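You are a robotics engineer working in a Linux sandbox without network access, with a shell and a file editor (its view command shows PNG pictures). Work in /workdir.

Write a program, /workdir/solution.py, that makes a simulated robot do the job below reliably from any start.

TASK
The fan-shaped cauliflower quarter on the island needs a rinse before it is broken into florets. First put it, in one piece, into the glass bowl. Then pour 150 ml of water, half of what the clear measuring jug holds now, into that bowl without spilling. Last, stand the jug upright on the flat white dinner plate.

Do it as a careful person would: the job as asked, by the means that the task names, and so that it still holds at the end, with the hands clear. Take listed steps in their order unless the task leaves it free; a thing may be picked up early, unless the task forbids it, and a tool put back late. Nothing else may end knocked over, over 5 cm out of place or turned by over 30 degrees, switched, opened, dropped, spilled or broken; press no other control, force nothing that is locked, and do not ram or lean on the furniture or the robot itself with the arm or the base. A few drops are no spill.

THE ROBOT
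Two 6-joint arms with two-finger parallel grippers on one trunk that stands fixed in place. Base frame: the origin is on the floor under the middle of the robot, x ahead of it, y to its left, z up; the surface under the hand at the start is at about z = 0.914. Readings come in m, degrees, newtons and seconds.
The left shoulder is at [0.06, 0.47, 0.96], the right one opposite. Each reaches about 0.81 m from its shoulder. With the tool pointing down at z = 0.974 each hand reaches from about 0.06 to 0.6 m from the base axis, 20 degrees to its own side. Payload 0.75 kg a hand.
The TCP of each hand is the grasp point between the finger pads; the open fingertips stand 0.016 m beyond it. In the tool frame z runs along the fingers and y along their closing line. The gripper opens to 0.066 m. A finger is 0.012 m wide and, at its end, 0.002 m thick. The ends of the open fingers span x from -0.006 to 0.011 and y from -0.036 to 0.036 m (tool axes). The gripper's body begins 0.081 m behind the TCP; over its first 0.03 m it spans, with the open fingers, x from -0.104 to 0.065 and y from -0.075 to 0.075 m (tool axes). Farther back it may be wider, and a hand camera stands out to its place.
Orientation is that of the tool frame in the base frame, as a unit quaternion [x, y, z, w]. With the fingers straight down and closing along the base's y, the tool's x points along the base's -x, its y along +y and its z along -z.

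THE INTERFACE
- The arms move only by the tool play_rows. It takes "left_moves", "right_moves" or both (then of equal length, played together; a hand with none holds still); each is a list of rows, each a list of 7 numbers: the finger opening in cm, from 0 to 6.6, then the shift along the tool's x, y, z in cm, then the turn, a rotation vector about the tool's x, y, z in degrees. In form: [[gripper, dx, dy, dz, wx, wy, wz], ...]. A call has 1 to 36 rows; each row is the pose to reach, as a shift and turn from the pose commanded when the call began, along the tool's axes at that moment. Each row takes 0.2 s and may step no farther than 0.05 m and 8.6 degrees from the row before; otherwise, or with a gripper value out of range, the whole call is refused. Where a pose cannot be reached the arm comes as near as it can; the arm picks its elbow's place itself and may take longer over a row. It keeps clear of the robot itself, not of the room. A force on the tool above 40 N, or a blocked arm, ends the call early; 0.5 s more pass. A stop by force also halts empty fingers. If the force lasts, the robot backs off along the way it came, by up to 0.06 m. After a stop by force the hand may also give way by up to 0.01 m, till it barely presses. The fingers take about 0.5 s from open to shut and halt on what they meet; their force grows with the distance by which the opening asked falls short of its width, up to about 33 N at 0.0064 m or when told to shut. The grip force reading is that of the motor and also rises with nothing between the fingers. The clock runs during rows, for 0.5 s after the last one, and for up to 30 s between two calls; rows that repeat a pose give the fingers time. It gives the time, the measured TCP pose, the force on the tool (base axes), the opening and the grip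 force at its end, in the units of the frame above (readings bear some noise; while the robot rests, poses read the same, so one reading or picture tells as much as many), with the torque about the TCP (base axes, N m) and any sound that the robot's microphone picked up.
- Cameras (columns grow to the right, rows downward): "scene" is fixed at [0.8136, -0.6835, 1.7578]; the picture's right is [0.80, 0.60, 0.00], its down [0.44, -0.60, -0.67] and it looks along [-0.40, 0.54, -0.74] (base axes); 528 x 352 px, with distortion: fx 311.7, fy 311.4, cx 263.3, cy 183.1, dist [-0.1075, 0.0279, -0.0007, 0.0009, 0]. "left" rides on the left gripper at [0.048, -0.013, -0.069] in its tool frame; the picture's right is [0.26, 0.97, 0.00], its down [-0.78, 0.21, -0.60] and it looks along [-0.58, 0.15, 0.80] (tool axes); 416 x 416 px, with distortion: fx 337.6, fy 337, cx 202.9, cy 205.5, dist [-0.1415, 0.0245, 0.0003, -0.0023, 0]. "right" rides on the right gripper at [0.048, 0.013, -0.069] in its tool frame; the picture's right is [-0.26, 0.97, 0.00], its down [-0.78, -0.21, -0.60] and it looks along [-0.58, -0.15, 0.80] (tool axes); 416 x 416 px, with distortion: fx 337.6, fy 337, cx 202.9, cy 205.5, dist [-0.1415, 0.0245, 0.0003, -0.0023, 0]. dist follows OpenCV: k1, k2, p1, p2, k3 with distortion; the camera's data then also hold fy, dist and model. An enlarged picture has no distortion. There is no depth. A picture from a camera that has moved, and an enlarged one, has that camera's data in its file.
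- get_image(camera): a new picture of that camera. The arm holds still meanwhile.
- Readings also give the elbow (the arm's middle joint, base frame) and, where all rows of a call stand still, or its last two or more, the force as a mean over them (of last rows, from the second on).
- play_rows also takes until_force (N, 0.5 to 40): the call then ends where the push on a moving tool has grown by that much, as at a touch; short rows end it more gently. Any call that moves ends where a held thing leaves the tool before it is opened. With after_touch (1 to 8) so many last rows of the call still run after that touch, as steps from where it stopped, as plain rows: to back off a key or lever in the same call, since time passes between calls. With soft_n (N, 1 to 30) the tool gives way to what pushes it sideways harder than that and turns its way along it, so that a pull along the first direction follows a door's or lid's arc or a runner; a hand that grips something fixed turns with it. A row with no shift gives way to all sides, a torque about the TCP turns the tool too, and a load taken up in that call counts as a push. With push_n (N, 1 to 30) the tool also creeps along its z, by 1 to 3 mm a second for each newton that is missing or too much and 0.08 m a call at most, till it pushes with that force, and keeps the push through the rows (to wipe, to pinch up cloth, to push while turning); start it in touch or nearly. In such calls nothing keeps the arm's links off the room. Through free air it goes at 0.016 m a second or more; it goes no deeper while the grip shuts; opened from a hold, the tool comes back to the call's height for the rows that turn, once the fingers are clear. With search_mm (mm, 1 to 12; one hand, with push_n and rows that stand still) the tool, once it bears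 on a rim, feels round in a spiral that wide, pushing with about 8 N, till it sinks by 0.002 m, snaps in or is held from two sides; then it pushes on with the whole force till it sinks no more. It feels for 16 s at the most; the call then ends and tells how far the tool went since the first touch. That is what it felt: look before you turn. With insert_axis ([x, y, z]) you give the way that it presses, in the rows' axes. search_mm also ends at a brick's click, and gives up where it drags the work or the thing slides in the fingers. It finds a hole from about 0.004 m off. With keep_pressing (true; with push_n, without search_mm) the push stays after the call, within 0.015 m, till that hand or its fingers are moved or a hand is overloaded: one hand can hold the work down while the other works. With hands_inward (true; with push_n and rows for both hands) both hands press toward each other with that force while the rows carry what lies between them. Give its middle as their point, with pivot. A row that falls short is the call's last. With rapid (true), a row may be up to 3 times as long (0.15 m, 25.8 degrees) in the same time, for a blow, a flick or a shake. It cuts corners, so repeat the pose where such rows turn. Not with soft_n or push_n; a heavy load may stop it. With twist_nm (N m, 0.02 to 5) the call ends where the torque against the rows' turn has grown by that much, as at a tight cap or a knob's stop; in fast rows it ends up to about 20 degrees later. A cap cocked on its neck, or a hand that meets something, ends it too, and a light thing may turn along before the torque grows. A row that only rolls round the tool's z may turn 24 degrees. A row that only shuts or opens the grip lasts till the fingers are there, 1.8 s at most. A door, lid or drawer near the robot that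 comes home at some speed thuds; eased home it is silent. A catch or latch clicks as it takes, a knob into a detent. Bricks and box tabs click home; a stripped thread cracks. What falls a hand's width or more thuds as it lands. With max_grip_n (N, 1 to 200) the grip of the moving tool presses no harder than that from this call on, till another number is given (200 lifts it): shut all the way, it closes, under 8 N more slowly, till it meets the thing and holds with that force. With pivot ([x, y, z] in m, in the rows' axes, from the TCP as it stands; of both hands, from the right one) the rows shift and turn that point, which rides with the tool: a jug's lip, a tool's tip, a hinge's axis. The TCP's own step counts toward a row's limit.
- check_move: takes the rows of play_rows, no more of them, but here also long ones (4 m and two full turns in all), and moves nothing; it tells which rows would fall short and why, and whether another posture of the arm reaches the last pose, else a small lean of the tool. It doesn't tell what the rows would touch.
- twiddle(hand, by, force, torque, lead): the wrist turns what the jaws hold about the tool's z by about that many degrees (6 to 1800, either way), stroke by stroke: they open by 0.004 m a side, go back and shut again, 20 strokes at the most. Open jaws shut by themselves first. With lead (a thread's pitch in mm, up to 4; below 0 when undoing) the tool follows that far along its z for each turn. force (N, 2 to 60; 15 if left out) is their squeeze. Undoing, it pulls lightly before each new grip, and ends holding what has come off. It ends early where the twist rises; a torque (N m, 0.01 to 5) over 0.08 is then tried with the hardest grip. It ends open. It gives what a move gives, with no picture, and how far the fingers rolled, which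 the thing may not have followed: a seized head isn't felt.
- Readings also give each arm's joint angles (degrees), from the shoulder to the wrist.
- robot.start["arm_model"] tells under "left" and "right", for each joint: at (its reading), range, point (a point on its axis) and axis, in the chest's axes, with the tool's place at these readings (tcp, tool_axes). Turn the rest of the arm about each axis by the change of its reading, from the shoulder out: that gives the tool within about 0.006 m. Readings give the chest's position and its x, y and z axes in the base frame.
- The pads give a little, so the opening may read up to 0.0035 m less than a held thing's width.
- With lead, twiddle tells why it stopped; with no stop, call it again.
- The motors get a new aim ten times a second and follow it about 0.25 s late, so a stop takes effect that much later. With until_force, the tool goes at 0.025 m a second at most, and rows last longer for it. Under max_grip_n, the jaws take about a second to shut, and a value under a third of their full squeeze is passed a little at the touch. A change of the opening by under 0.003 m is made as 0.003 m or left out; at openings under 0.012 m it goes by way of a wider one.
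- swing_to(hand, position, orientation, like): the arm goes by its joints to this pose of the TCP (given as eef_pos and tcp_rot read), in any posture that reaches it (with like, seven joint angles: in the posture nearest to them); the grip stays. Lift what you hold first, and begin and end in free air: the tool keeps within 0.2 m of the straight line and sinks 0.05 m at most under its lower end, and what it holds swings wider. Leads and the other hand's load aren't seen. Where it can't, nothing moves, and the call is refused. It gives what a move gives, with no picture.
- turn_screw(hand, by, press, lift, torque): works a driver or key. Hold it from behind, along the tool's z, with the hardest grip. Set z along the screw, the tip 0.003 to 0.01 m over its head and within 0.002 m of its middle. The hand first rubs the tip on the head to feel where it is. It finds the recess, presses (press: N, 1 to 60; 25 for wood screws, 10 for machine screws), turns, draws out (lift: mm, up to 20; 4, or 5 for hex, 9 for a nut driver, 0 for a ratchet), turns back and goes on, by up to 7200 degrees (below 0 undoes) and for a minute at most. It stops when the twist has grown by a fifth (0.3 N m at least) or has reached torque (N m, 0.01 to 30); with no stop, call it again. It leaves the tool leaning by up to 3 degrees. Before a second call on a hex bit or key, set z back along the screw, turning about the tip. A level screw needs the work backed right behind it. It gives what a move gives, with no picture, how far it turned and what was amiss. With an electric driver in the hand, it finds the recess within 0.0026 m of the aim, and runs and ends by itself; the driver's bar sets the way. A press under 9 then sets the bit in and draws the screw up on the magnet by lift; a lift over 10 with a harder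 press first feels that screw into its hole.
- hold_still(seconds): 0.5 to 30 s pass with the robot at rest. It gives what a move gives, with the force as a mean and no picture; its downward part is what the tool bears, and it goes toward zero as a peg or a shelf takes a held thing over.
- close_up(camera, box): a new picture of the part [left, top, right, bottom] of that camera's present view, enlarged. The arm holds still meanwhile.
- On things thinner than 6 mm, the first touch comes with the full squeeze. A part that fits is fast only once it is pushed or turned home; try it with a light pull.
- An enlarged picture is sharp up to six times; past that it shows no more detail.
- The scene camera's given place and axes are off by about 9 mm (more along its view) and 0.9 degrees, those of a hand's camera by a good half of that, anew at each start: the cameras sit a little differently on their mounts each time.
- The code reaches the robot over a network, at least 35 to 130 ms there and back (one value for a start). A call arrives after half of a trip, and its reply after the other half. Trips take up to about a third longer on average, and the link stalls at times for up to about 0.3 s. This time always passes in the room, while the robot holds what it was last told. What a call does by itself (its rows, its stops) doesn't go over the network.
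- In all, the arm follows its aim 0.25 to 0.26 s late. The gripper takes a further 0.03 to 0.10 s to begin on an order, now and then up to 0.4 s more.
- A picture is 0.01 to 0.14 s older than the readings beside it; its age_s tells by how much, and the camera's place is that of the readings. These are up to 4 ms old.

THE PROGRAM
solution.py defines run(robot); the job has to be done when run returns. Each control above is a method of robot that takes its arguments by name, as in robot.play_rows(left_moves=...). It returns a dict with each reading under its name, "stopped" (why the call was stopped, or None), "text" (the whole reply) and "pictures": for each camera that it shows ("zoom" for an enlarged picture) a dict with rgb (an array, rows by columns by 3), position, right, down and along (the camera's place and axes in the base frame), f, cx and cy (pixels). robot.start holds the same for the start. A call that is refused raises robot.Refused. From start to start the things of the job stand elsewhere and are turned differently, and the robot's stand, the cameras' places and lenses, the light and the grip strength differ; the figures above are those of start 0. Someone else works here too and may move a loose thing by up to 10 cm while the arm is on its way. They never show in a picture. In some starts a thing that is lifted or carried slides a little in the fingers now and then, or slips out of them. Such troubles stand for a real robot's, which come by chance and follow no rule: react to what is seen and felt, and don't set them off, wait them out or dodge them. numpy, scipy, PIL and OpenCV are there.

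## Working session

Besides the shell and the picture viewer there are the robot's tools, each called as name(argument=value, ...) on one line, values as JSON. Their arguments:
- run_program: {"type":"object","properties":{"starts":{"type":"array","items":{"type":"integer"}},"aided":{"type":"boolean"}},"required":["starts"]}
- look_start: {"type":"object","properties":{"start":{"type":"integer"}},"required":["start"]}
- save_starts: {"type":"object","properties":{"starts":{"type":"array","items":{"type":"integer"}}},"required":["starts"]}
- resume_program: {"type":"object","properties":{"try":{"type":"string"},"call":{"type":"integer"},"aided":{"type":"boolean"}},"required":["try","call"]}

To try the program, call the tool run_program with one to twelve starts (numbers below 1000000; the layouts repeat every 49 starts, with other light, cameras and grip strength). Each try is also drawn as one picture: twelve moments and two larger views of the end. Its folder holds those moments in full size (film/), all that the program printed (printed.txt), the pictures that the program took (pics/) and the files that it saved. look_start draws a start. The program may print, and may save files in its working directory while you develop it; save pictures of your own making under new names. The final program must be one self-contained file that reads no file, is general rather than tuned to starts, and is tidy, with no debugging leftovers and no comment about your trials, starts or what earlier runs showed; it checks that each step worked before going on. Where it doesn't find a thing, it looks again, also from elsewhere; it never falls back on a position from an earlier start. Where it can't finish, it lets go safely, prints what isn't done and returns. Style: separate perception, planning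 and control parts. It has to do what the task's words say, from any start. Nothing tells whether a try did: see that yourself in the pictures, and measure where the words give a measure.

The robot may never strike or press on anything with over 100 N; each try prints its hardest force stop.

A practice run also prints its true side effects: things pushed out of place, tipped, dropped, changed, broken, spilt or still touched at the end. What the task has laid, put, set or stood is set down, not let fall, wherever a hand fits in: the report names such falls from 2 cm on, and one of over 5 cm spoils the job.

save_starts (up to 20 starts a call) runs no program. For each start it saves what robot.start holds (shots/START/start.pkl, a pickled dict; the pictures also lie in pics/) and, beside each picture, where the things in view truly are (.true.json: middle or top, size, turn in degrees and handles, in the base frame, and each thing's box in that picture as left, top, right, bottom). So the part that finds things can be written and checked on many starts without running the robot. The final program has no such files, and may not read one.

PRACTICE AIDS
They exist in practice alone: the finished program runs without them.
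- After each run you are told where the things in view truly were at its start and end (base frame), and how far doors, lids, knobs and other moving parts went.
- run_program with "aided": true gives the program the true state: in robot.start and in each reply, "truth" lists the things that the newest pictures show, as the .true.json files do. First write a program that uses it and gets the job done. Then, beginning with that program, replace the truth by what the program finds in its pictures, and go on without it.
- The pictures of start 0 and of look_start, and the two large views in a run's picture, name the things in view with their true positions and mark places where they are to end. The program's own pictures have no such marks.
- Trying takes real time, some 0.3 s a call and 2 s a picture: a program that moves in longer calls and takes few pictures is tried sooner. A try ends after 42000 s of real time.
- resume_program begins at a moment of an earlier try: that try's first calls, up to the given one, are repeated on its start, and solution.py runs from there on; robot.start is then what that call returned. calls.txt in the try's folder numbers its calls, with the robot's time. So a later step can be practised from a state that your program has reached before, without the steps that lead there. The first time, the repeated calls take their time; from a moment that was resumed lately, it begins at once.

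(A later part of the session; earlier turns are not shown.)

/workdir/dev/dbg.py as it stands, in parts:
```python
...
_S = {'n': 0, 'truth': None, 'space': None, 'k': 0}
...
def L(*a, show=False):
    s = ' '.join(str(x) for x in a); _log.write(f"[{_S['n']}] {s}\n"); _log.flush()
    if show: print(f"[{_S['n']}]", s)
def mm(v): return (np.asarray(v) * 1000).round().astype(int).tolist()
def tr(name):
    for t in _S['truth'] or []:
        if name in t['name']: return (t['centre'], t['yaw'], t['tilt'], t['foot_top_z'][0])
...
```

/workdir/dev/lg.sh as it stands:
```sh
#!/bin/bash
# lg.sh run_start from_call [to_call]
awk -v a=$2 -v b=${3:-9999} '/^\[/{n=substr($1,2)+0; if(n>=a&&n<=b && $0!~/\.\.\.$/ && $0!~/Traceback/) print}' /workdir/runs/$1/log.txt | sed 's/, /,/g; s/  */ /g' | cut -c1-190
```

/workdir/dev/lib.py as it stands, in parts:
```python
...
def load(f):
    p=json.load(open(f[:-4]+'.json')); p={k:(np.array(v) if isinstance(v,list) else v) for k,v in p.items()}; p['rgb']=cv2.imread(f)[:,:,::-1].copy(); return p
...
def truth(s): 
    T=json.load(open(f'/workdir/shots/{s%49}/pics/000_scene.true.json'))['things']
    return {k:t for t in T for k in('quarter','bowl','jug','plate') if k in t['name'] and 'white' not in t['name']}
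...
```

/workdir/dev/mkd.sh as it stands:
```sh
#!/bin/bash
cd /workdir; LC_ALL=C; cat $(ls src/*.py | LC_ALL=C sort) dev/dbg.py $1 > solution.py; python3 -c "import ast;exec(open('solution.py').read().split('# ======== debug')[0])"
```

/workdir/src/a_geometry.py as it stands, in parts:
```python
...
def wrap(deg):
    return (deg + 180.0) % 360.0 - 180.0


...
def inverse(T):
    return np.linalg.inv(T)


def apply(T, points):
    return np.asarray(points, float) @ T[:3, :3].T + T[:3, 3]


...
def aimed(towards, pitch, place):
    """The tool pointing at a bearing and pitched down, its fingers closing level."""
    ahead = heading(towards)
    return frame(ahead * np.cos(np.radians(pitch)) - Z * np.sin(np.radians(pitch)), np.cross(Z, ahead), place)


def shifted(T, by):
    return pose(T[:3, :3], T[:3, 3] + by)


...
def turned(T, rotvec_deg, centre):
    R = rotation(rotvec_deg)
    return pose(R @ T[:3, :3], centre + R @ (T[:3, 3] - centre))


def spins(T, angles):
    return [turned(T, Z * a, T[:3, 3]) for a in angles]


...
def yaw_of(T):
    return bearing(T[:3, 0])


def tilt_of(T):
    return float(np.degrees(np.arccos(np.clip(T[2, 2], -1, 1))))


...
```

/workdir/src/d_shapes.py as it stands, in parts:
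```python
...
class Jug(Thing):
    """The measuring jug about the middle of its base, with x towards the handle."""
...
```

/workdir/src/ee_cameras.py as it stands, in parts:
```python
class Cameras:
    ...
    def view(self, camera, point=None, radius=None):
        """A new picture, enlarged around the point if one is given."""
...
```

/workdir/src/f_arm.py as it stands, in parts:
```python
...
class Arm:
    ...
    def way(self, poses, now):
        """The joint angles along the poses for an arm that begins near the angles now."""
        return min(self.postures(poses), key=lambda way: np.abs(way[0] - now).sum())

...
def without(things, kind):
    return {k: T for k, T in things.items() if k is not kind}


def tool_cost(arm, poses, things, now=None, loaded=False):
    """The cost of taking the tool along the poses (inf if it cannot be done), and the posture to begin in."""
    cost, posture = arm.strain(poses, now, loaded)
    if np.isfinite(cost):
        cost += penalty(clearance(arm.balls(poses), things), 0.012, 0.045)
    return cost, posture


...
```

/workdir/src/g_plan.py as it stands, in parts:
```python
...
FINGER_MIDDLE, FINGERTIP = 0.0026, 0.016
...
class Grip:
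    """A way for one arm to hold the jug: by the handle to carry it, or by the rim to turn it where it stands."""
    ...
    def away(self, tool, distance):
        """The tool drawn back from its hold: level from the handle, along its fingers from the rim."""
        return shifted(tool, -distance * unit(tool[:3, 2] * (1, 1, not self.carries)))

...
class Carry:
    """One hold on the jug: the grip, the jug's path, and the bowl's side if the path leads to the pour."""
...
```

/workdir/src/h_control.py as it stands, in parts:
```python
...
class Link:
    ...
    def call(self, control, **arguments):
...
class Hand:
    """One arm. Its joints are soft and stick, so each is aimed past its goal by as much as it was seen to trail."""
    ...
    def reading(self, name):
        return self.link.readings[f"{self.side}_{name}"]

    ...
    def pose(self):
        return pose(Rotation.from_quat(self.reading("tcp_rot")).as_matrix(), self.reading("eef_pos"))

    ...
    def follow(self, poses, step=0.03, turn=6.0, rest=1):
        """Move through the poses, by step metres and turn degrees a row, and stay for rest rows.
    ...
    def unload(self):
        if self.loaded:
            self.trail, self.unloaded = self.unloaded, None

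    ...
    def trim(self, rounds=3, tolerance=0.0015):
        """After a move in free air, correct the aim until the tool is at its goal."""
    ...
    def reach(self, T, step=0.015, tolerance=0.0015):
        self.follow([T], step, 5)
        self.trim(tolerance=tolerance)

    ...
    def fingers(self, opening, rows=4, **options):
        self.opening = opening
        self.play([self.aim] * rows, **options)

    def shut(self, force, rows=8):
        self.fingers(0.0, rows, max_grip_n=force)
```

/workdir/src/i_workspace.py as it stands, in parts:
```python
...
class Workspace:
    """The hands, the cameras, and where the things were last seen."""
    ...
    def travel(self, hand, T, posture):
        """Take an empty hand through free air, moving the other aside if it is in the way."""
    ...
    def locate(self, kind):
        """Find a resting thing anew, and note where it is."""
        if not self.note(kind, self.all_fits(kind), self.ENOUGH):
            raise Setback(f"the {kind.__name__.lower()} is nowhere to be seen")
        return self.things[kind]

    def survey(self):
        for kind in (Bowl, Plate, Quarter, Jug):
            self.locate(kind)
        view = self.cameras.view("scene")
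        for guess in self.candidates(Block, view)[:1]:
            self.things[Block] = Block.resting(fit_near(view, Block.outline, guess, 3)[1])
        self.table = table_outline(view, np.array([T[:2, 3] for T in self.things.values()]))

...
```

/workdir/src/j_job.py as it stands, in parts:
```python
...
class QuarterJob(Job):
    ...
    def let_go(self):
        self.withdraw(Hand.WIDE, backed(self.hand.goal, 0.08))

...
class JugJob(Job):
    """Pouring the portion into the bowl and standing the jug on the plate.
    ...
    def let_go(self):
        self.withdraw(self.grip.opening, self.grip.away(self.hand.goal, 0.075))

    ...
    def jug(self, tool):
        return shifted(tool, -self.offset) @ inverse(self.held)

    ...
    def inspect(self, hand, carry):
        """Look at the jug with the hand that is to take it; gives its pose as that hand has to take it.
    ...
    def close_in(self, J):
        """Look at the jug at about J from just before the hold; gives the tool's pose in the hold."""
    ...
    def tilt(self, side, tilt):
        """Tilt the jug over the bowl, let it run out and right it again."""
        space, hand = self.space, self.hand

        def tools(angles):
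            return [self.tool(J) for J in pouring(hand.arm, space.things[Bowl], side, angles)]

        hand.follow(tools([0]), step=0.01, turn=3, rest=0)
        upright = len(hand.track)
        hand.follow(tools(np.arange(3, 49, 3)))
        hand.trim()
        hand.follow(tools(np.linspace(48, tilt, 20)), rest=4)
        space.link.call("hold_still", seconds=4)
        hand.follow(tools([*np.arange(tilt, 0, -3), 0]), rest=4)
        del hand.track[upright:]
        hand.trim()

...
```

run_program(starts=[0,22,24,47], aided=true)

```text
start 0: the program ran to its end; ended at 244 s after 149 calls; force stops 0; side effects: none; picture: runs/031_start0/film.png
truly, at the start (base frame, m): cored cauliflower quarter middle [0.556, 0.331, 0.976], turned -90.0 degrees; glass bowl middle [0.486, 0.135, 0.961], turned -9.0 degrees; measuring jug middle [0.386, -0.06, 0.986], turned 2.0 degrees; dinner plate middle [0.429, -0.378, 0.926], turned 178.0 degrees; cauliflower floret middle [0.53, 0.381, 0.968], turned -90.0 degrees; cauliflower floret middle [0.515, 0.356, 0.947], turned -90.0 degrees; cauliflower floret middle [0.519, 0.316, 0.943], turned -90.0 degrees; cauliflower floret middle [0.537, 0.297, 0.954], turned -90.0 degrees; cauliflower floret middle [0.575, 0.329, 0.942], turned -90.0 degrees; cauliflower floret middle [0.585, 0.313, 0.968], turned -90.0 degrees
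truly, at the end (base frame, m): cored cauliflower quarter middle [0.496, 0.125, 0.973], turned -104.0 degrees; glass bowl middle [0.486, 0.135, 0.961], turned -9.0 degrees; measuring jug middle [0.346, -0.054, 0.986], turned -144.0 degrees; dinner plate middle [0.429, -0.378, 0.926], turned 178.0 degrees; cauliflower floret middle [0.451, 0.155, 0.991], turned -104.0 degrees; cauliflower leaf middle [0.442, 0.112, 0.935], turned -104.0 degrees; cauliflower floret middle [0.447, 0.132, 0.957], turned -104.0 degrees; cauliflower floret middle [0.477, 0.159, 1.015], turned -104.0 degrees; cauliflower floret middle [0.465, 0.115, 0.942], turned -104.0 degrees; cauliflower floret middle [0.494, 0.17, 0.98], turned -104.0 degrees; cauliflower floret middle [0.5, 0.153, 0.945], turned -104.0 degrees; cauliflower floret middle [0.516, 0.125, 0.944], turned -104.0 degrees
Setback: the right hand has no free way.
Setback: the right hand has no free way.
Setback: the right hand has no free way.
Setback: the right hand has no free way.
Setback: the right hand has no free way.
Setback: the right hand has no free way.
Setback: the right hand has no free way.
Setback: the right hand has no free way.
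Setback: the right hand has no free way.
Setback: the right hand has no free way.
Setback: the right hand has no free way.
Not done: the portion is not poured and the jug is not on the plate.

start 22: the program ran to its end; ended at 400 s after 258 calls; force stops 0; side effects: none; picture: runs/031_start22/film.png
truly, at the start (base frame, m): cored cauliflower quarter middle [0.556, 0.381, 0.976], turned -90.0 degrees; glass bowl middle [0.509, 0.215, 0.961], turned -90.0 degrees; measuring jug middle [0.427, -0.035, 0.986], turned 170.0 degrees; dinner plate middle [0.46, -0.27, 0.926], turned -90.0 degrees; cauliflower leaf middle [0.519, 0.335, 0.943], turned -90.0 degrees; cauliflower floret middle [0.537, 0.347, 0.954], turned -90.0 degrees; cauliflower floret middle [0.519, 0.366, 0.943], turned -90.0 degrees; cauliflower floret middle [0.515, 0.406, 0.947], turned -90.0 degrees; cauliflower floret middle [0.53, 0.431, 0.968], turned -90.0 degrees; cauliflower floret middle [0.585, 0.363, 0.968], turned -90.0 degrees; cauliflower floret middle [0.575, 0.379, 0.942], turned -90.0 degrees
truly, at the end (base frame, m): glass bowl middle [0.509, 0.215, 0.961], turned -90.0 degrees; measuring jug middle [0.436, -0.263, 0.993], turned -172.0 degrees; dinner plate middle [0.46, -0.27, 0.926], turned -90.0 degrees; cauliflower floret middle [0.5, 0.232, 1.012], turned -90.0 degrees; cauliflower floret middle [0.48, 0.226, 0.984], turned -90.0 degrees; cauliflower floret middle [0.523, 0.243, 0.981], turned -90.0 degrees
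Setback: the fingers missed the handle.
Setback: the fingers missed the handle.
[162] left 296 goal 146 next 66.6
[174] left 200 goal 146 next 69.6
[185] left 175 goal 146 next 71.5
[196] left 141 goal 146 next None

start 24: the program ran to its end; ended at 689 s after 398 calls; force stops 0; side effects: none; picture: runs/031_start24/film.png
truly, at the start (base frame, m): cored cauliflower quarter middle [0.606, 0.431, 0.976], turned -90.0 degrees; glass bowl middle [0.645, 0.253, 0.961], turned -178.0 degrees; measuring jug middle [0.54, 0.022, 0.986], turned -151.0 degrees; dinner plate middle [0.51, -0.22, 0.926], turned -90.0 degrees
truly, at the end (base frame, m): cored cauliflower quarter middle [0.66, 0.253, 0.969], turned -75.0 degrees; glass bowl middle [0.645, 0.253, 0.961], turned -177.0 degrees; measuring jug middle [0.482, -0.014, 0.986], turned -130.0 degrees; dinner plate middle [0.51, -0.22, 0.926], turned -90.0 degrees
Setback: the fingers missed the handle.
Setback: the fingers missed the handle.
Setback: the fingers missed the handle.
Setback: the fingers missed the handle.
Setback: the fingers missed the handle.
Setback: the fingers missed the handle.
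Setback: the fingers missed the handle.
Not done: the portion is not poured and the jug is not on the plate.

start 47: the program ran to its end; ended at 474 s after 312 calls; force stops 0; side effects: jug tipped; spilled 138 ml or g; jug was dropped, not set down; something was spilt; picture: runs/031_start47/film.png
truly, at the start (base frame, m): cored cauliflower quarter middle [0.656, 0.381, 0.976], turned -90.0 degrees; glass bowl middle [0.609, 0.215, 0.961], turned -90.0 degrees; measuring jug middle [0.49, -0.017, 0.986], turned 162.0 degrees; dinner plate middle [0.52, -0.312, 0.926], turned -92.0 degrees; cauliflower floret middle [0.63, 0.431, 0.968], turned -90.0 degrees; cauliflower floret middle [0.615, 0.406, 0.947], turned -90.0 degrees; cauliflower floret middle [0.619, 0.366, 0.943], turned -90.0 degrees; cauliflower floret middle [0.637, 0.347, 0.954], turned -90.0 degrees; cauliflower floret middle [0.66, 0.416, 0.947], turned -90.0 degrees; cauliflower floret middle [0.675, 0.379, 0.942], turned -90.0 degrees; cauliflower floret middle [0.685, 0.363, 0.968], turned -90.0 degrees
truly, at the end (base frame, m): cored cauliflower quarter middle [0.632, 0.21, 0.973], turned -62.0 degrees; glass bowl middle [0.609, 0.215, 0.961], turned -90.0 degrees; measuring jug middle [0.324, 0.0, 0.048], turned -92.0 degrees; dinner plate middle [0.52, -0.312, 0.926], turned -92.0 degrees; cauliflower floret middle [0.593, 0.224, 1.013], turned -62.0 degrees; cauliflower floret middle [0.604, 0.245, 0.98], turned -62.0 degrees; cauliflower floret middle [0.577, 0.207, 0.986], turned -62.0 degrees; cauliflower floret middle [0.59, 0.188, 0.952], turned -62.0 degrees
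[119] left 312 goal 162 next 65.5
[130] left 301 goal 162 next 65.5
[144] left 296 goal 162 next 65.5
[158] left 183 goal 162 next 66.9
[172] left 231 goal 162 next 69.2
[186] left 201 goal 162 next 71.8
194 row 14 (left hand): the held thing left the tool; the comma
Setback: stopped in row 14 (left hand): the held thing left the tool; the commanded pose is now the measured one.
Setback: the jug is not where it was.
Setback: the left camera has no clear view.
Setback: the left camera has no clear view.
Setback: the left camera has no clear view.
Setback: the left camera has no clear view.
Setback: the left camera has no clear view.
Setback: the left camera has no clear view.
Setback: the left camera has no clear view.
Setback: the left camera has no clear view.
Setback: the left camera has no clear view.
Not done: the portion is not poured and the jug is not on the plate.
```

```bash
cd /workdir; dev/lg.sh 031_start22 60 165 | grep -v '   >' | head -90
```

```text
[60] lower ok t=94 w=0.0307 g=8.6 err=[0,1,0] F=4 q=[14.0,9.0,84.0,33.0,67.0,16.0] ([0.513,0.206,1.004],-102.0,58,0.955)
[61] fit 061s Bowl 0.65 [0.513,0.21,0.919] yaw 0 tilt 0.1 d [0,-1,5] [-0.1,-0.1,0.4]
[62] fit 062s Bowl 0.65 [0.513,0.21,0.919] yaw 0 tilt 0.1 d [0,0,5] [-0.1,-0.1,0.3]
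[63] fit 063s Quarter 0.50 [0.499,0.221,0.999] yaw 14 tilt 55.3 d [-2,-2,-10] [3.3,4.7,0.7]
[67] lower ok t=100 w=0.0307 g=8.2 err=[0,0,0] F=3 q=[14.0,9.0,88.0,35.0,64.0,13.0] ([0.514,0.206,0.981],-102.0,58,0.932)
[71] move_into_bowl ok t=107 ([0.523,0.203,0.968],-110.0,65,0.917)
[71] step ok t=107 ([0.523,0.203,0.968],-110.0,65,0.917)
[72] fit 072s Bowl 0.61 [0.513,0.211,0.918] yaw -0 tilt 0.1 d [0,1,4] [-0.0,-0.1,-0.4]
[73] pale 0.98
[73] done ok t=107 True ([0.523,0.203,0.968],-110.0,65,0.917)
[73] done ok t=107 False ([0.427,-0.035,0.986],170.0,0,0.914)
[74] fit 074s Bowl 0.61 [0.513,0.211,0.918] yaw -0 tilt 0.1 d [0,0,4] [-0.1,-0.1,-0.4]
[75] fit 075s Plate 0.85 [0.461,-0.275,0.922] yaw -0 tilt 0.4 d [0,0,8] [-0.3,0.1,-0.3]
[76] fit 076s Jug 0.71 [0.44,-0.04,0.918] yaw 168 tilt 0.3 d [0,0,4] [-0.3,-0.1,0.1]
[76] plan left handle 225 [0.362,0.06,0.966] yaw -135 tilt 0.0 h 0.07
[79] fit 079l Jug 0.62 [0.435,-0.05,0.924] yaw 172 tilt 2.7 d [-5,-10,10] [-2.0,1.8,3.9]
[80] fit 080s Jug 0.72 [0.439,-0.038,0.916] yaw 168 tilt 0.3 d [-1,1,2] [-0.2,-0.2,0.1]
[80] inspect err [-9,-11] -2 from [-12,28,-158] 37 ([0.427,-0.035,0.986],170.0,0,0.914)
[80] plan left handle 225 [0.353,0.051,0.966] yaw -135 tilt 0.0 h 0.07
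[83] fit 083l Jug 0.61 [0.451,-0.033,0.93] yaw 173 tilt 3.4 d [23,12,12] [-0.4,0.6,0.7]
[83] close_in ok t=119 w=0.0658 g=0.1 err=[1,0,-2] F=13 q=[40.0,9.0,107.0,76.0,46.0,-99.0] ([0.427,-0.035,0.986],170.0,0,0.914)
[87] width 0.0099 ([0.428,-0.039,0.988],173.0,2,0.913)
[90] width 0.0096 ([0.429,-0.042,0.987],178.0,0,0.914)
[93] width 0.0099 ([0.431,-0.047,0.986],-178.0,0,0.914)
[93] take SETBACK the fingers missed the handle
[93] step SETBACK the fingers missed the handle
[98] let_go ok t=146 ([0.431,-0.047,0.986],-177.0,0,0.914)
[100] recover ok t=148 True ([0.431,-0.047,0.986],-177.0,0,0.914)
[100] done ok t=148 False ([0.431,-0.047,0.986],-177.0,0,0.914)
[101] fit 101s Bowl 0.61 [0.504,0.201,0.918] yaw -0 tilt 0.1 d [0,0,4] [-0.1,-0.1,-0.4]
[102] fit 102s Plate 0.85 [0.452,-0.285,0.922] yaw -0 tilt 0.4 d [0,0,8] [-0.4,0.1,-0.4]
[103] fit 103s Jug 0.70 [0.436,-0.059,0.919] yaw -179 tilt 0.3 d [6,-11,5] [-0.3,0.1,12.4]
[103] plan left handle 225 [0.353,0.051,0.966] yaw -135 tilt 0.0 h 0.07
[106] fit 106l Jug 0.59 [0.438,-0.056,0.924] yaw -175 tilt 3.0 d [2,2,10] [-1.9,2.3,4.0]
[107] fit 107s Jug 0.70 [0.434,-0.057,0.917] yaw -179 tilt 0.3 d [-1,1,3] [-0.3,-0.0,0.1]
[107] inspect err [-8,-8] -2 from [-14,52,-150] 38 ([0.431,-0.047,0.986],-177.0,0,0.914)
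[107] plan left handle 225 [0.354,0.053,0.966] yaw -135 tilt 0.0 h 0.07
[110] fit 110l Jug 0.59 [0.453,-0.04,0.925] yaw -174 tilt 3.6 d [22,12,7] [-0.2,0.6,1.1]
[110] close_in ok t=159 w=0.0658 g=0.0 err=[2,-1,0] F=12 q=[49.0,7.0,110.0,79.0,27.0,-90.0] ([0.431,-0.047,0.986],-177.0,0,0.914)
[116] width 0.0096 ([0.433,-0.05,0.988],-175.0,1,0.913)
[119] width 0.0096 ([0.434,-0.053,0.987],-170.0,1,0.913)
[122] width 0.0096 ([0.437,-0.058,0.987],-165.0,0,0.914)
[122] take SETBACK the fingers missed the handle
[122] step SETBACK the fingers missed the handle
[127] let_go ok t=188 ([0.437,-0.058,0.986],-165.0,0,0.914)
[129] recover ok t=190 True ([0.437,-0.058,0.986],-165.0,0,0.914)
[129] done ok t=190 False ([0.437,-0.058,0.986],-165.0,0,0.914)
[130] fit 130s Bowl 0.61 [0.504,0.204,0.918] yaw -0 tilt 0.1 d [0,0,4] [-0.1,-0.1,-0.4]
[131] fit 131s Plate 0.85 [0.452,-0.282,0.922] yaw -0 tilt 0.3 d [0,0,8] [-0.3,0.1,-0.5]
[132] fit 132s Jug 0.73 [0.439,-0.061,0.915] yaw -167 tilt 0.3 d [4,-6,1] [-0.2,-0.2,12.6]
[132] plan left handle 225 [0.354,0.053,0.966] yaw -135 tilt 0.0 h 0.07
[135] fit 135l Jug 0.59 [0.444,-0.061,0.918] yaw -163 tilt 2.6 d [5,0,4] [-1.1,2.3,4.0]
[136] fit 136s Jug 0.73 [0.44,-0.061,0.915] yaw -167 tilt 0.3 d [0,0,1] [-0.2,-0.2,0.0]
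[136] inspect err [-6,-10] -2 from [-10,43,-157] 36 ([0.437,-0.058,0.986],-165.0,0,0.914)
[136] plan left handle 225 [0.357,0.049,0.966] yaw -135 tilt 0.0 h 0.07
[139] fit 139l Jug 0.58 [0.456,-0.043,0.918] yaw -163 tilt 3.5 d [18,17,3] [-0.2,0.9,-0.2]
[139] close_in ok t=200 w=0.0658 g=0.0 err=[0,-1,1] F=13 q=[59.0,9.0,106.0,58.0,9.0,-59.0] ([0.437,-0.058,0.986],-165.0,0,0.914)
[145] width 0.0091 ([0.438,-0.058,0.988],-164.0,1,0.913)
[151] width 0.0099 ([0.439,-0.058,0.987],-163.0,0,0.914)
[151] take ok t=218 w=0.0099 g=32.9 err=[-1,-1,2] F=10 q=[57.0,21.0,87.0,42.0,16.0,-44.0] ([0.439,-0.058,0.987],-163.0,0,0.914)
[155] lift ok t=224 w=0.0096 g=33.2 err=[0,0,2] F=18 q=[58.0,17.0,80.0,17.0,22.0,-23.0] ([0.442,-0.056,1.061],-162.0,3,0.983)
[159] carry ok t=231 w=0.0096 g=32.8 err=[-1,-1,0] F=17 q=[75.0,7.0,98.0,-62.0,40.0,75.0] ([0.359,0.047,1.05],-130.0,3,0.974)
[160] fit 160s Bowl 0.62 [0.508,0.2,0.918] yaw -0 tilt 0.1 d [0,0,4] [-0.1,-0.1,-0.4]
[161] fit 161s Bowl 0.62 [0.508,0.2,0.918] yaw -0 tilt 0.1 d [0,0,4] [-0.1,-0.1,-0.4]
[162] fit 162s Jug 0.73 [0.362,0.05,0.974] yaw -132 tilt 3.2 d [6,2,9] [-1.8,-2.9,2.7]
[162] REL 162s 0.72 err [-13,19,-12] slide -7 yaw -2 tilt 3.2/3 chg [3.3,0.8,2.7] off [22,9,10] w 0.0096
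[162] level 162s 0.79 40.4 mm 296 ml
[162] left 296 goal 146 next 66.6
```

```bash
cd /workdir && dev/lg.sh 031_start47 85 200 | grep -v '   >' | grep -v 'Bowl\|Plate' | cut -c1-170
```

```text
[86] move_into_bowl ok t=174 ([0.623,0.213,0.97],-76.0,61,0.92)
[86] step ok t=174 ([0.623,0.213,0.97],-76.0,61,0.92)
[88] pale 0.98
[88] done ok t=174 True ([0.623,0.213,0.97],-76.0,61,0.92)
[88] done ok t=174 False ([0.49,-0.017,0.986],162.0,0,0.914)
[91] fit 091s Jug 0.72 [0.501,-0.022,0.887] yaw 162 tilt 0.8 d [-1,0,-27] [-0.7,-0.2,0.0]
[91] plan left handle 225 [0.452,0.07,0.966] yaw -135 tilt 0.0 h 0.07
[94] fit 094l Jug 0.58 [0.506,-0.024,0.913] yaw 161 tilt 2.2 d [5,-2,-1] [1.4,-1.7,-0.9]
[95] fit 095s Jug 0.72 [0.502,-0.023,0.888] yaw 162 tilt 0.8 d [1,0,-26] [-0.7,-0.3,-0.0]
[95] inspect err [2,-7] 0 from [-18,-22,-142] 40 ([0.49,-0.017,0.986],162.0,0,0.914)
[95] plan left handle 225 [0.452,0.066,0.966] yaw -135 tilt 0.0 h 0.07
[98] fit 098l Jug 0.60 [0.502,-0.025,0.917] yaw 162 tilt 1.5 d [-4,1,1] [-2.5,0.6,1.7]
[98] close_in ok t=184 w=0.066 g=0.1 err=[0,1,0] F=13 q=[29.0,24.0,84.0,62.0,67.0,-99.0] ([0.49,-0.017,0.986],162.0,0,0.914)
[104] width 0.0087 ([0.488,-0.017,0.987],165.0,1,0.914)
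[107] width 0.0099 ([0.488,-0.016,0.987],165.0,0,0.914)
[107] take ok t=199 w=0.0099 g=20.4 err=[0,0,-1] F=20 q=[37.0,27.0,80.0,66.0,59.0,-96.0] ([0.488,-0.016,0.987],165.0,0,0.914)
[110] lift ok t=204 w=0.0108 g=20.9 err=[1,0,0] F=6 q=[37.0,22.0,75.0,61.0,60.0,-90.0] ([0.489,-0.008,1.052],170.0,4,0.973)
[116] carry ok t=214 w=0.0124 g=21.3 err=[-1,1,-4] F=13 q=[65.0,11.0,94.0,-59.0,32.0,64.0] ([0.427,0.066,1.017],-126.0,11,0.926)
[119] fit 119s Jug 0.78 [0.421,0.069,0.935] yaw -125 tilt 10.5 d [-27,2,-24] [-2.4,8.9,8.6]
[119] REL 119s 0.73 err [5,1,3] slide 13 yaw 1 tilt 10.5/11 chg [-4.5,-8.0,8.6] off [-13,13,0] w 0.0124
[119] level 119s 0.75 42.4 mm 312 ml
[119] left 312 goal 162 next 65.5
[123] still ([0.51,0.143,1.127],-138.0,55,1.013)
[127] tilt ok t=239 w=0.0108 g=21.0 err=[-1,0,-1] F=21 q=[64.0,7.0,104.0,-80.0,23.0,73.0] ([0.434,0.071,1.034],-136.0,7,0.95)
[130] fit 130s Jug 0.70 [0.436,0.091,0.947] yaw -129 tilt 7.5 d [-16,26,-18] [7.6,-0.5,6.9]
[130] REL 130s 0.70 err [10,-4,12] slide 29 yaw 7 tilt 7.5/7 chg [-5.0,5.7,6.9] off [-26,24,0] w 0.0108
[130] level 130s 0.70 41.0 mm 301 ml
[130] left 301 goal 162 next 65.5
[137] still ([0.425,0.161,1.07],-144.0,27,0.961)
[141] tilt ok t=262 w=0.0108 g=21.2 err=[19,-66,-11] F=5 q=[58.0,-8.0,121.0,-175.0,-4.0,171.0] ([0.379,0.11,1.007],-150.0,14,0.913)
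[144] fit 144s Jug 0.78 [0.369,0.122,0.923] yaw -150 tilt 14.3 d [-27,9,-24] [0.6,3.3,-7.9]
[144] REL 144s 0.74 err [7,-4,8] slide 21 yaw 0 tilt 14.3/14 chg [-3.2,-0.9,-7.9] off [-13,18,0] w 0.0108
[144] level 144s 0.77 40.3 mm 296 ml
[144] left 296 goal 162 next 65.5
[151] still ([0.465,0.121,1.172],-156.0,61,1.061)
[155] tilt ok t=291 w=0.0101 g=20.7 err=[8,-62,21] F=13 q=[58.0,-10.0,120.0,-175.0,-4.0,168.0] ([0.388,0.105,1.046],-152.0,8,0.963)
[158] fit 158s Jug 0.79 [0.387,0.115,0.962] yaw -152 tilt 7.9 d [-10,12,-17] [0.9,-2.4,-1.0]
[158] REL 158s 0.71 err [8,-4,9] slide 21 yaw -0 tilt 7.9/8 chg [0.2,2.7,-0.7] off [-13,19,0] w 0.0101
[158] level 158s 0.55 26.2 mm 183 ml
[158] left 183 goal 162 next 66.9
[165] still ([0.466,0.123,1.175],-153.0,64,1.063)
[169] tilt ok t=319 w=0.0097 g=20.2 err=[9,-62,20] F=14 q=[58.0,-10.0,120.0,-165.0,-4.0,158.0] ([0.389,0.105,1.047],-153.0,8,0.966)
[172] fit 172s Jug 0.75 [0.391,0.116,0.962] yaw -154 tilt 7.5 d [-6,13,-15] [1.7,-4.2,-2.1]
[172] REL 172s 0.70 err [9,-5,9] slide 22 yaw -1 tilt 7.5/8 chg [0.3,4.8,-1.5] off [-14,19,0] w 0.0097
[172] level 172s 0.79 32.3 mm 231 ml
[172] left 231 goal 162 next 69.2
[179] still ([0.468,0.123,1.18],-155.0,65,1.07)
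[183] tilt ok t=346 w=0.0099 g=21.1 err=[9,-61,21] F=14 q=[58.0,-11.0,120.0,-167.0,-4.0,160.0] ([0.389,0.103,1.043],-152.0,10,0.957)
[186] fit 186s Jug 0.77 [0.387,0.114,0.959] yaw -153 tilt 9.1 d [-10,10,-20] [1.8,-1.7,-1.7]
[186] REL 186s 0.70 err [11,-6,11] slide 24 yaw -1 tilt 9.1/10 chg [-0.9,2.5,-1.3] off [-17,24,0] w 0.0099
[186] level 186s 0.75 28.5 mm 201 ml
[186] left 201 goal 162 next 71.8
[193] still ([0.463,0.124,1.184],-153.0,69,1.076)
[194] STOP stopped in row 14 (left hand): the held thing left the tool; the commanded pose is now the measured one
[194] tilt SETBACK stopped in row 14 (left hand): the held thing left the tool; the commanded pose is now the measured one
[194] step SETBACK stopped in row 14 (left hand): the held thing left the tool; the commanded pose is now the measured one
[198] let_go ok t=378 ([0.324,0.0,0.048],-92.0,86,-0.049)
[200] recover ok t=380 True ([0.324,0.0,0.048],-92.0,86,-0.049)
[200] done ok t=380 False ([0.324,0.0,0.048],-92.0,86,-0.049)
```

```bash
cd /workdir && dev/lg.sh 031_start24 70 400 | grep  'width\|close_in\|inspect\|plan\|l Jug\|r Jug' | cut -c1-150 | head -50; dev/lg.sh 031_start0 70 125 | grep  'width\|close_in\|inspect\|plan\|l Jug\|r Jug\|SETB\|turn' | cut -c1-150 | head -24
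```

```text
[78] plan left handle 240 [0.522,0.067,0.966] yaw -120 tilt 0.0 h 0.07
[81] fit 081l Jug 0.58 [0.552,0.026,0.913] yaw -151 tilt 1.2 d [2,9,-1] [1.2,0.1,-0.1]
[82] inspect err [1,-5] 0 from [-15,41,-157] 34 ([0.54,0.022,0.986],-151.0,0,0.914)
[82] plan left handle 240 [0.525,0.072,0.966] yaw -120 tilt 0.0 h 0.07
[85] fit 085l Jug 0.59 [0.555,0.031,0.919] yaw -151 tilt 2.0 d [3,7,3] [0.6,0.8,0.2]
[85] close_in ok t=177 w=0.0658 g=0.1 err=[1,-1,2] F=14 q=[48.0,12.0,103.0,44.0,9.0,-47.0] ([0.54,0.022,0.986],-151.0,0,0.914)
[95] width 0.0094 ([0.539,0.018,0.987],-146.0,0,0.914)
[99] width 0.0099 ([0.542,0.013,0.987],-140.0,0,0.914)
[102] width 0.0101 ([0.546,0.01,0.987],-137.0,0,0.914)
[112] plan left handle 240 [0.525,0.072,0.966] yaw -120 tilt 0.0 h 0.07
[115] fit 115l Jug 0.59 [0.558,0.02,0.912] yaw -138 tilt 1.5 d [3,7,-2] [1.5,0.3,0.2]
[116] inspect err [3,-3] -1 from [-13,42,-161] 34 ([0.547,0.01,0.986],-137.0,0,0.914)
[116] plan left handle 240 [0.526,0.074,0.966] yaw -120 tilt 0.0 h 0.07
[119] fit 119l Jug 0.55 [0.564,0.033,0.92] yaw -137 tilt 2.4 d [6,15,5] [0.8,0.4,1.0]
[119] close_in ok t=226 w=0.066 g=0.1 err=[1,0,-1] F=16 q=[56.0,18.0,94.0,-50.0,16.0,56.0] ([0.547,0.01,0.986],-137.0,0,0.914)
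[123] width 0.0092 ([0.55,0.011,0.988],-135.0,1,0.913)
[128] width 0.0092 ([0.555,0.011,0.987],-131.0,1,0.914)
[131] width 0.0097 ([0.558,0.008,0.987],-126.0,0,0.914)
[141] plan left handle 240 [0.526,0.074,0.966] yaw -120 tilt 0.0 h 0.07
[144] fit 144l Jug 0.62 [0.565,0.019,0.91] yaw -124 tilt 1.7 d [-1,4,-4] [1.7,-0.1,3.4]
[145] inspect err [-5,-17] -2 from [-22,102,-222] 38 ([0.558,0.008,0.986],-126.0,0,0.914)
[145] plan left handle 240 [0.519,0.06,0.966] yaw -120 tilt 0.0 h 0.07
[149] fit 149l Jug 0.57 [0.568,0.035,0.921] yaw -124 tilt 2.6 d [13,27,7] [0.6,1.3,-0.2]
[149] close_in ok t=271 w=0.0658 g=0.1 err=[2,2,-1] F=18 q=[63.0,28.0,78.0,-60.0,36.0,74.0] ([0.558,0.008,0.986],-126.0,0,0.914)
[153] width 0.0092 ([0.561,0.008,0.988],-125.0,1,0.913)
[158] width 0.0097 ([0.565,0.009,0.987],-120.0,0,0.914)
[163] width 0.0094 ([0.574,0.002,0.987],-110.0,0,0.914)
[173] plan right handle None [0.456,0.076,0.914] yaw -105 tilt 0.0 h 0.07
[176] fit 176r Jug 0.56 [0.576,0.026,0.919] yaw -108 tilt 3.1 d [6,29,5] [2.8,1.4,3.5]
[177] inspect err [9,-7] -2 from [-10,-39,-162] 51 ([0.574,0.002,0.986],-110.0,0,0.914)
[177] plan right handle None [0.474,0.005,0.914] yaw -120 tilt 0.0 h 0.07
[180] fit 180r Jug 0.46 [0.57,0.017,0.911] yaw -109 tilt 5.6 d [-9,3,-10] [0.1,3.4,-0.6]
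[180] close_in ok t=324 w=0.066 g=0.0 err=[1,1,-2] F=19 q=[60.0,32.0,71.0,-60.0,68.0,94.0] ([0.574,0.002,0.986],-110.0,0,0.914)
[186] width 0.0085 ([0.574,0.0,0.987],-108.0,0,0.914)
[190] width 0.0099 ([0.574,0.001,0.987],-108.0,0,0.914)
[216] plan left rim None [0.463,0.011,0.914] yaw -139 tilt 0.0 h 0.0
[219] fit 219l Jug 0.45 [0.449,0.019,0.914] yaw -112 tilt 0.8 d [-14,8,0] [0.5,0.6,-3.3]
[220] inspect err [5,7] -1 from [41,0,-172] 19 ([0.449,0.005,0.986],-108.0,0,0.914)
[220] plan left rim None [0.458,0.023,0.914] yaw -139 tilt 0.0 h 0.0
[223] fit 223l Jug 0.48 [0.456,0.023,0.918] yaw -111 tilt 0.6 d [-2,2,2] [0.1,-0.8,1.3]
[223] close_in ok t=414 w=0.066 g=0.1 err=[0,1,1] F=8 q=[47.0,8.0,81.0,18.0,50.0,-26.0] ([0.449,0.005,0.986],-108.0,0,0.914)
[230] width 0.0053 ([0.447,0.003,0.987],-109.0,0,0.914)
[239] plan left handle 240 [0.532,0.082,0.966] yaw -120 tilt 0.0 h 0.07
[242] fit 242l Jug 0.50 [0.449,0.021,0.911] yaw -141 tilt 1.0 d [-9,-2,-3] [0.9,0.4,0.1]
[243] inspect err [2,-1] -1 from [-44,56,-151] 45 ([0.44,0.011,0.986],-140.0,0,0.914)
[243] plan left handle 240 [0.527,0.074,0.966] yaw -120 tilt 0.0 h 0.07
[246] fit 246l Jug 0.58 [0.461,0.032,0.923] yaw -141 tilt 2.3 d [10,12,10] [1.4,-0.5,0.4]
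[246] close_in ok t=451 w=0.066 g=0.1 err=[-1,0,-1] F=13 q=[68.0,7.0,110.0,-72.0,20.0,83.0] ([0.44,0.011,0.986],-140.0,0,0.914)
[250] width 0.0092 ([0.442,0.01,0.987],-138.0,1,0.913)
[253] width 0.0097 ([0.446,0.008,0.987],-133.0,0,0.914)
[77] plan right rim None [0.364,-0.062,0.914] yaw -145 tilt 0.0 h 0.0
[80] fit 080r Jug 0.63 [0.377,-0.058,0.913] yaw 1 tilt 0.4 d [13,4,-1] [0.4,0.1,-3.8]
[81] inspect err [-5,0] 3 from [12,8,-132] 50 ([0.386,-0.06,0.986],2.0,0,0.914)
[81] plan right rim None [0.369,-0.061,0.914] yaw -145 tilt 0.0 h 0.0
[84] fit 084r Jug 0.40 [0.368,-0.057,0.913] yaw 0 tilt 0.6 d [-4,5,1] [-0.7,0.5,-1.0]
[84] close_in ok t=137 w=0.0659 g=0.1 err=[2,0,-4] F=27 q=[29.0,24.0,61.0,44.0,106.0,-98.0] ([0.386,-0.06,0.986],2.0,0,0.914)
[88] width 0.0043 ([0.383,-0.06,0.987],4.0,0,0.914)
[97] let_go SETBACK the right hand has no free way
[97] turn SETBACK the right hand has no free way
[97] step SETBACK the right hand has no free way
[102] plan left handle 225 [0.339,-0.022,0.966] yaw -135 tilt 0.0 h 0.07
[102] take SETBACK the right hand has no free way
[102] step SETBACK the right hand has no free way
[107] plan left handle 225 [0.339,-0.022,0.966] yaw -135 tilt 0.0 h 0.07
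[107] take SETBACK the right hand has no free way
[107] step SETBACK the right hand has no free way
[112] plan left handle 225 [0.339,-0.022,0.966] yaw -135 tilt 0.0 h 0.07
[112] take SETBACK the right hand has no free way
[112] step SETBACK the right hand has no free way
[117] plan left handle 225 [0.339,-0.022,0.966] yaw -135 tilt 0.0 h 0.07
[117] take SETBACK the right hand has no free way
[117] step SETBACK the right hand has no free way
[122] plan left handle 225 [0.339,-0.022,0.966] yaw -135 tilt 0.0 h 0.07
[122] take SETBACK the right hand has no free way
```

```bash
cd /workdir && ls -l --time-style=full-iso runs/031_start*/film.png | awk '{print $7,$9}'; ls runs/031_start47/film | head -20; cat dev/lib.py | head -60; cat dev/tile.py
```

```text
00:00:00.000000000 runs/031_start0/film.png
00:00:00.000000000 runs/031_start22/film.png
00:00:00.000000000 runs/031_start24/film.png
00:00:00.000000000 runs/031_start47/film.png
00_0s.png
01_14s.png
02_38s.png
03_79s.png
04_111s.png
05_165s.png
06_205s.png
07_288s.png
08_365s.png
09_435s.png
10_455s.png
11_474s.png
import glob, json, pickle, sys
for f in sorted(glob.glob('/workdir/src/[a-y]*.py')): exec(compile(open(f).read(),f,'exec'))
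np.set_printoptions(suppress=True,linewidth=170,precision=3)
def load(f):
    p=json.load(open(f[:-4]+'.json')); p={k:(np.array(v) if isinstance(v,list) else v) for k,v in p.items()}; p['rgb']=cv2.imread(f)[:,:,::-1].copy(); return p
def shot(s): return pickle.load(open(f'/workdir/shots/{s}/start.pkl','rb'))
def truth(s): 
    T=json.load(open(f'/workdir/shots/{s%49}/pics/000_scene.true.json'))['things']
    return {k:t for t in T for k in('quarter','bowl','jug','plate') if k in t['name'] and 'white' not in t['name']}
def draw(view,shape,T,im=None,col=(0,0,255),k=1):
    if im is None: im=cv2.resize(view.rgb[:,:,::-1],None,fx=k,fy=k,interpolation=cv2.INTER_CUBIC)
    for c in outline_of(shape,view,T):
        for p in c.seen(view,T)[0]:
            u,v=np.round((p+.5)*k-.5).astype(int)
            if 0<=u<im.shape[1] and 0<=v<im.shape[0]: im[v:v+2,u:u+2]=col
    return im
def sheet(ims,cols,out='view/a.png',k=1):
    H=max(i.shape[0] for i in ims); W=max(i.shape[1] for i in ims); t=[]
    for i in ims:
        c=np.zeros((H,W,3),np.uint8); c[:i.shape[0],:i.shape[1]]=i; t.append(c)
    while len(t)%cols: t.append(t[0]*0)
    im=np.vstack([np.hstack(t[i:i+cols]) for i in range(0,len(t),cols)])
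    cv2.imwrite(out,cv2.resize(im,None,fx=k,fy=k,interpolation=cv2.INTER_AREA))
def label(im,s): cv2.putText(im,str(s),(3,14),0,.5,(0,255,0),1); return im
def vload(f, hide=True):
    d=pickle.load(open(f,'rb')); rgb=cv2.imdecode(d['png'],1)
    v=View(dict(right=d['pose'][:3,0],down=d['pose'][:3,1],along=d['pose'][:3,2],position=d['pose'][:3,3],f=d['focal'][0],fy=d['focal'][1],cx=d['centre'][0],cy=d['centre'][1],dist=d['lens'],rgb=rgb),d['doubt'])
    if hide: v.hidden=np.unpackbits(d['hidden'])[:v.hidden.size].reshape(v.hidden.shape).astype(bool)
    v.truth=d['truth']; v.extra=d.get('extra'); return v
def data(run):
    f=open(f'/workdir/runs/{run}/data.pkl','rb'); D=[]
    while 1:
        try: D.append(pickle.load(f))
        except EOFError: return D
def jac(arm,q):
    Ts=arm.tool_poses(np.vstack([q,q+np.eye(6)*.01]))
    return np.array([np.r_[(T-Ts[0])[:3,3],np.radians(rotvec(T@inverse(Ts[0])))] for T in Ts[1:]]).T/np.radians(.01)
import sys, cv2, numpy as np
out=sys.argv[1]; cols=int(sys.argv[2]); fs=sys.argv[3:]
ims=[cv2.imread(f) for f in fs]
H=max(i.shape[0] for i in ims); W=max(i.shape[1] for i in ims)
t=[]
for f,i in zip(fs,ims):
    c=np.zeros((H,W,3),np.uint8); c[:i.shape[0],:i.shape[1]]=i
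    cv2.putText(c,f.split('/')[-1][:-4],(3,14),0,0.45,(0,255,0),1)
    t.append(c)
while len(t)%cols: t.append(np.zeros((H,W,3),np.uint8))
cv2.imwrite(out,np.vstack([np.hstack(t[i:i+cols]) for i in range(0,len(t),cols)]))
```

```bash
cd /workdir && python3 dev/tile.py view/a.png 3 runs/031_start47/o{119,130,144,158,172,186}s.jpg && python3 -c "
import cv2;i=cv2.imread('view/a.png');print(i.shape)"
```

```text
(708, 1584, 3)
```

View /workdir/view/a.png

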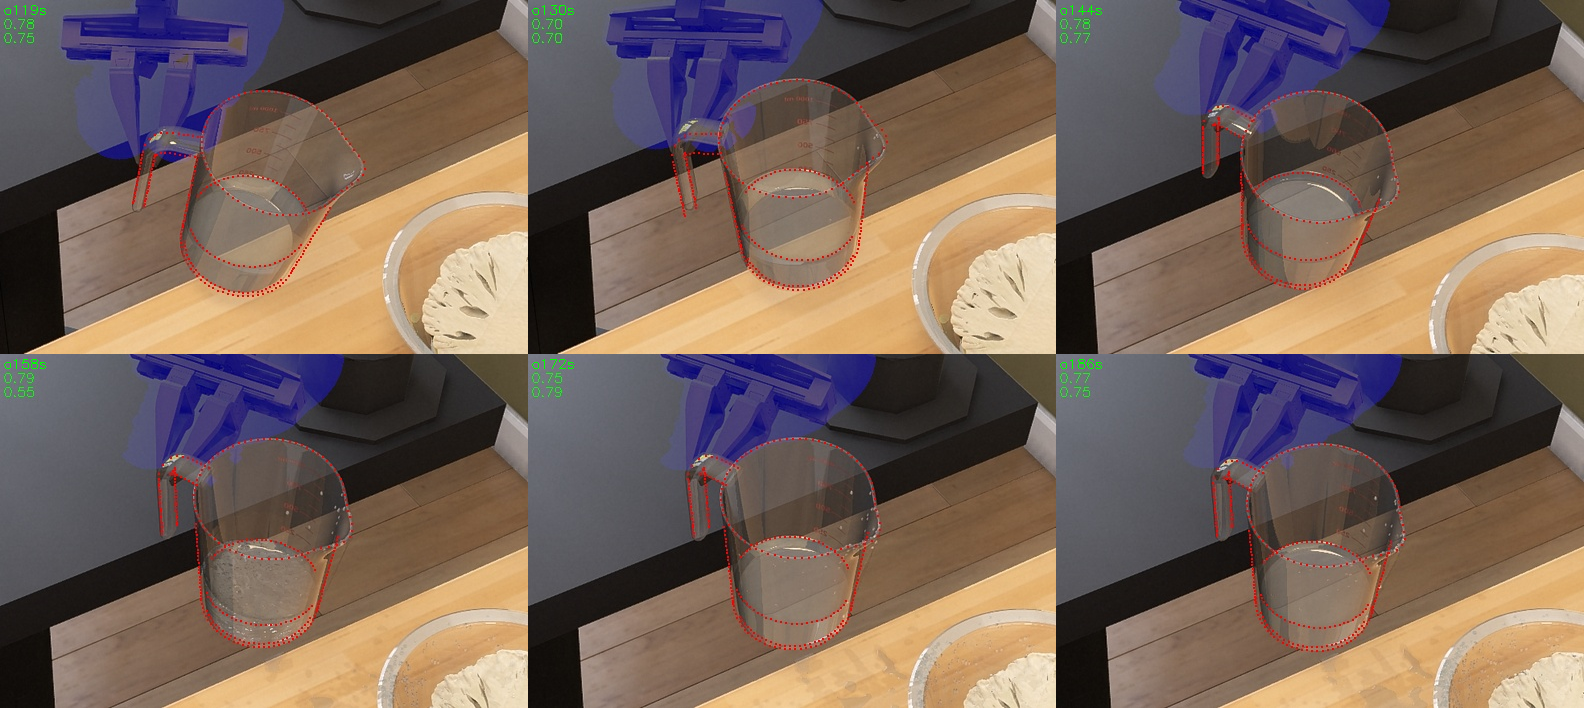

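```bash
cd /workdir && cat dev/x3.py; cat > dev/x6.py <<'EOF'

# grip trials under a weak squeeze
def run(robot):
    _S['truth'] = robot.start.get('truth')
    try: _exp(robot)
    except Exception: L(_tb.format_exc()); L(_tb.format_exc().strip().split('\n')[-1][:150], show=True)
def _ready(job, hand, side, pitch, z, depth):
    sp = job.space; known = sp.locate(Jug)
    grip = Grip(hand.arm, aimed(side + 6 * np.sign(side), pitch, (Jug.HANDLE, 0, z)) @ pose(place=(-FINGER_MIDDLE, 0, depth)), True)
    c, posture = tool_cost(hand.arm, [grip.away(known @ grip.tool, .075), known @ grip.tool], without(sp.things, Jug))
    L('cost', c, posture)
    carry = Carry(grip, None, posture, None)
    J = job.inspect(hand, carry); job.last_rest = sp.things[Jug]
    ready = grip.away(J @ grip.tool, 0.085)
    sp.travel(hand, ready, hand.arm.way([ready], posture)[0]); job.hand, job.grip = hand, grip
    tool = job.close_in(J); hand.opening = grip.opening
    hand.reach(grip.away(tool, .035))
    return grip, tool
def _rel(job):
    c, yaw, tilt, foot = tr('jug'); J = job.jug(job.hand.pose)
    return f"w{job.hand.width*1000:.1f} t{tilt}/{tilt_of(J):.0f} y{wrap(yaw-yaw_of(J)):.0f} d{mm(apply(inverse(J), c) - (.012, 0, .072))}".replace(', ', ',')
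def _trial(job, hand, side, pitch, z, depth, force):
    sp = job.space; grip, tool = _ready(job, hand, side, pitch, z, depth)
    hand.reach(tool, .008); hand.shut(force); sp.cameras.view(hand.side)
    job.offset = (tool - job.last_rest @ grip.tool)[:3, 3]; job.held = inverse(job.last_rest) @ shifted(tool, -job.offset)
    out = [_rel(job)]; J0 = shifted(job.last_rest, Z * .055)
    hand.load(Hand.JUG_TRAIL); hand.follow([job.tool(J0)], step=.007); hand.trim(); out.append(_rel(job)); sp.cameras.view(hand.side)
    try:
        for k in range(4):
            hand.follow([job.tool(T) for T in spins(J0, (20, -20, 0))], step=.014, turn=4, rest=2); sp.link.call('hold_still', seconds=8)
            tl = [job.tool(shifted(turned(J0, -J0[:3, 1] * a, apply(J0, (0, 0, .05))), Z * a * .0006)) for a in range(0, 37, 3)]
            hand.follow(tl); sp.link.call('hold_still', seconds=4)
            if k == 3: out.append(_rel(job))
            hand.follow(tl[::-1], rest=3); hand.trim(1)
            if k in (0, 3): out.append(_rel(job))
    except Setback as e: out.append(str(e)[:60])
    sp.cameras.view(hand.side); sp.cameras.view('scene', hand.pose[:3, 3], .06)
    L(f'p{pitch} z{z} d{depth} g{hand.reading("grip_force")}', ' | '.join(out), show=True)
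    hand.follow([job.tool(shifted(job.last_rest, Z * .012))], step=.005, rest=0); hand.unload()
    hand.follow([job.tool(shifted(job.last_rest, -Z * .002))], step=.003, rest=3); job.let_go()
def _sweep(job, hand, side, pitch, z):
    grip, tool = _ready(job, hand, side, pitch, z, 0); out = []
    for d in range(-20, 25, 4):
        hand.fingers(grip.opening, 3); hand.reach(grip.away(tool, -d / 1000), .008); a = tr('jug'); hand.shut(200.0); b = tr('jug')
        if d % 8 == 0: job.space.cameras.view(hand.side)
        out.append(f"{d}:{hand.width*1000:.1f}/{a[1]:.0f}>{b[1]:.0f}")
    L(f'sweep p{pitch} z{z}', *out, show=True); job.let_go()
def _exp(robot):
    sp = Workspace(robot); sp.survey(); job = JugJob(sp); R = sp.hands['right']
    y = round(tr('jug')[1]); x = tr('jug')[0][0]
    A, B, C, D, E, F = (30, .094, -.007), (30, .106, -.003), (10, .108, -.003), (45, .088, -.004), (45, .100, -.004), (10, .094, -.003)
    if y == 170:
        _sweep(job, R, -90, 8, .085); _sweep(job, R, -90, 30, .075)
    else:
        for g in {162: (A, B, C)}.get(y, (D, E, F)): _trial(job, R, -90, *g, 18.0)
EOF
python3 - <<'EOF'
exec(open('dev/lib.py').read())
print([(s,truth(s)['jug']['yaw'],truth(s)['jug']['centre'][:2]) for s in range(49) if abs(wrap(truth(s)['jug']['yaw']-180))<35])
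EOF
```

```text
def run(robot):
    _S['truth'] = robot.start.get('truth')
    try:
        space = Workspace(robot); space.survey(); job = JugJob(space); job.TRIES = 8; print(job.complete())
    except Exception: L(_tb.format_exc()); L(_tb.format_exc().strip().split('\n')[-1][:150], show=True)
[(6, -170.0, [0.508, -0.071]), (9, -172.0, [0.504, -0.098]), (13, 173.0, [0.39, -0.026]), (22, 170.0, [0.427, -0.035]), (24, -151.0, [0.54, 0.022]), (30, 166.0, [0.47, 0.015]), (40, -168.0, [0.334, -0.128]), (43, -180.0, [0.58, -0.031]), (44, -178.0, [0.436, -0.047]), (47, 162.0, [0.49, -0.017])]
```

```bash
cd /workdir && dev/mkd.sh dev/x6.py
```

```text
(no output)
```

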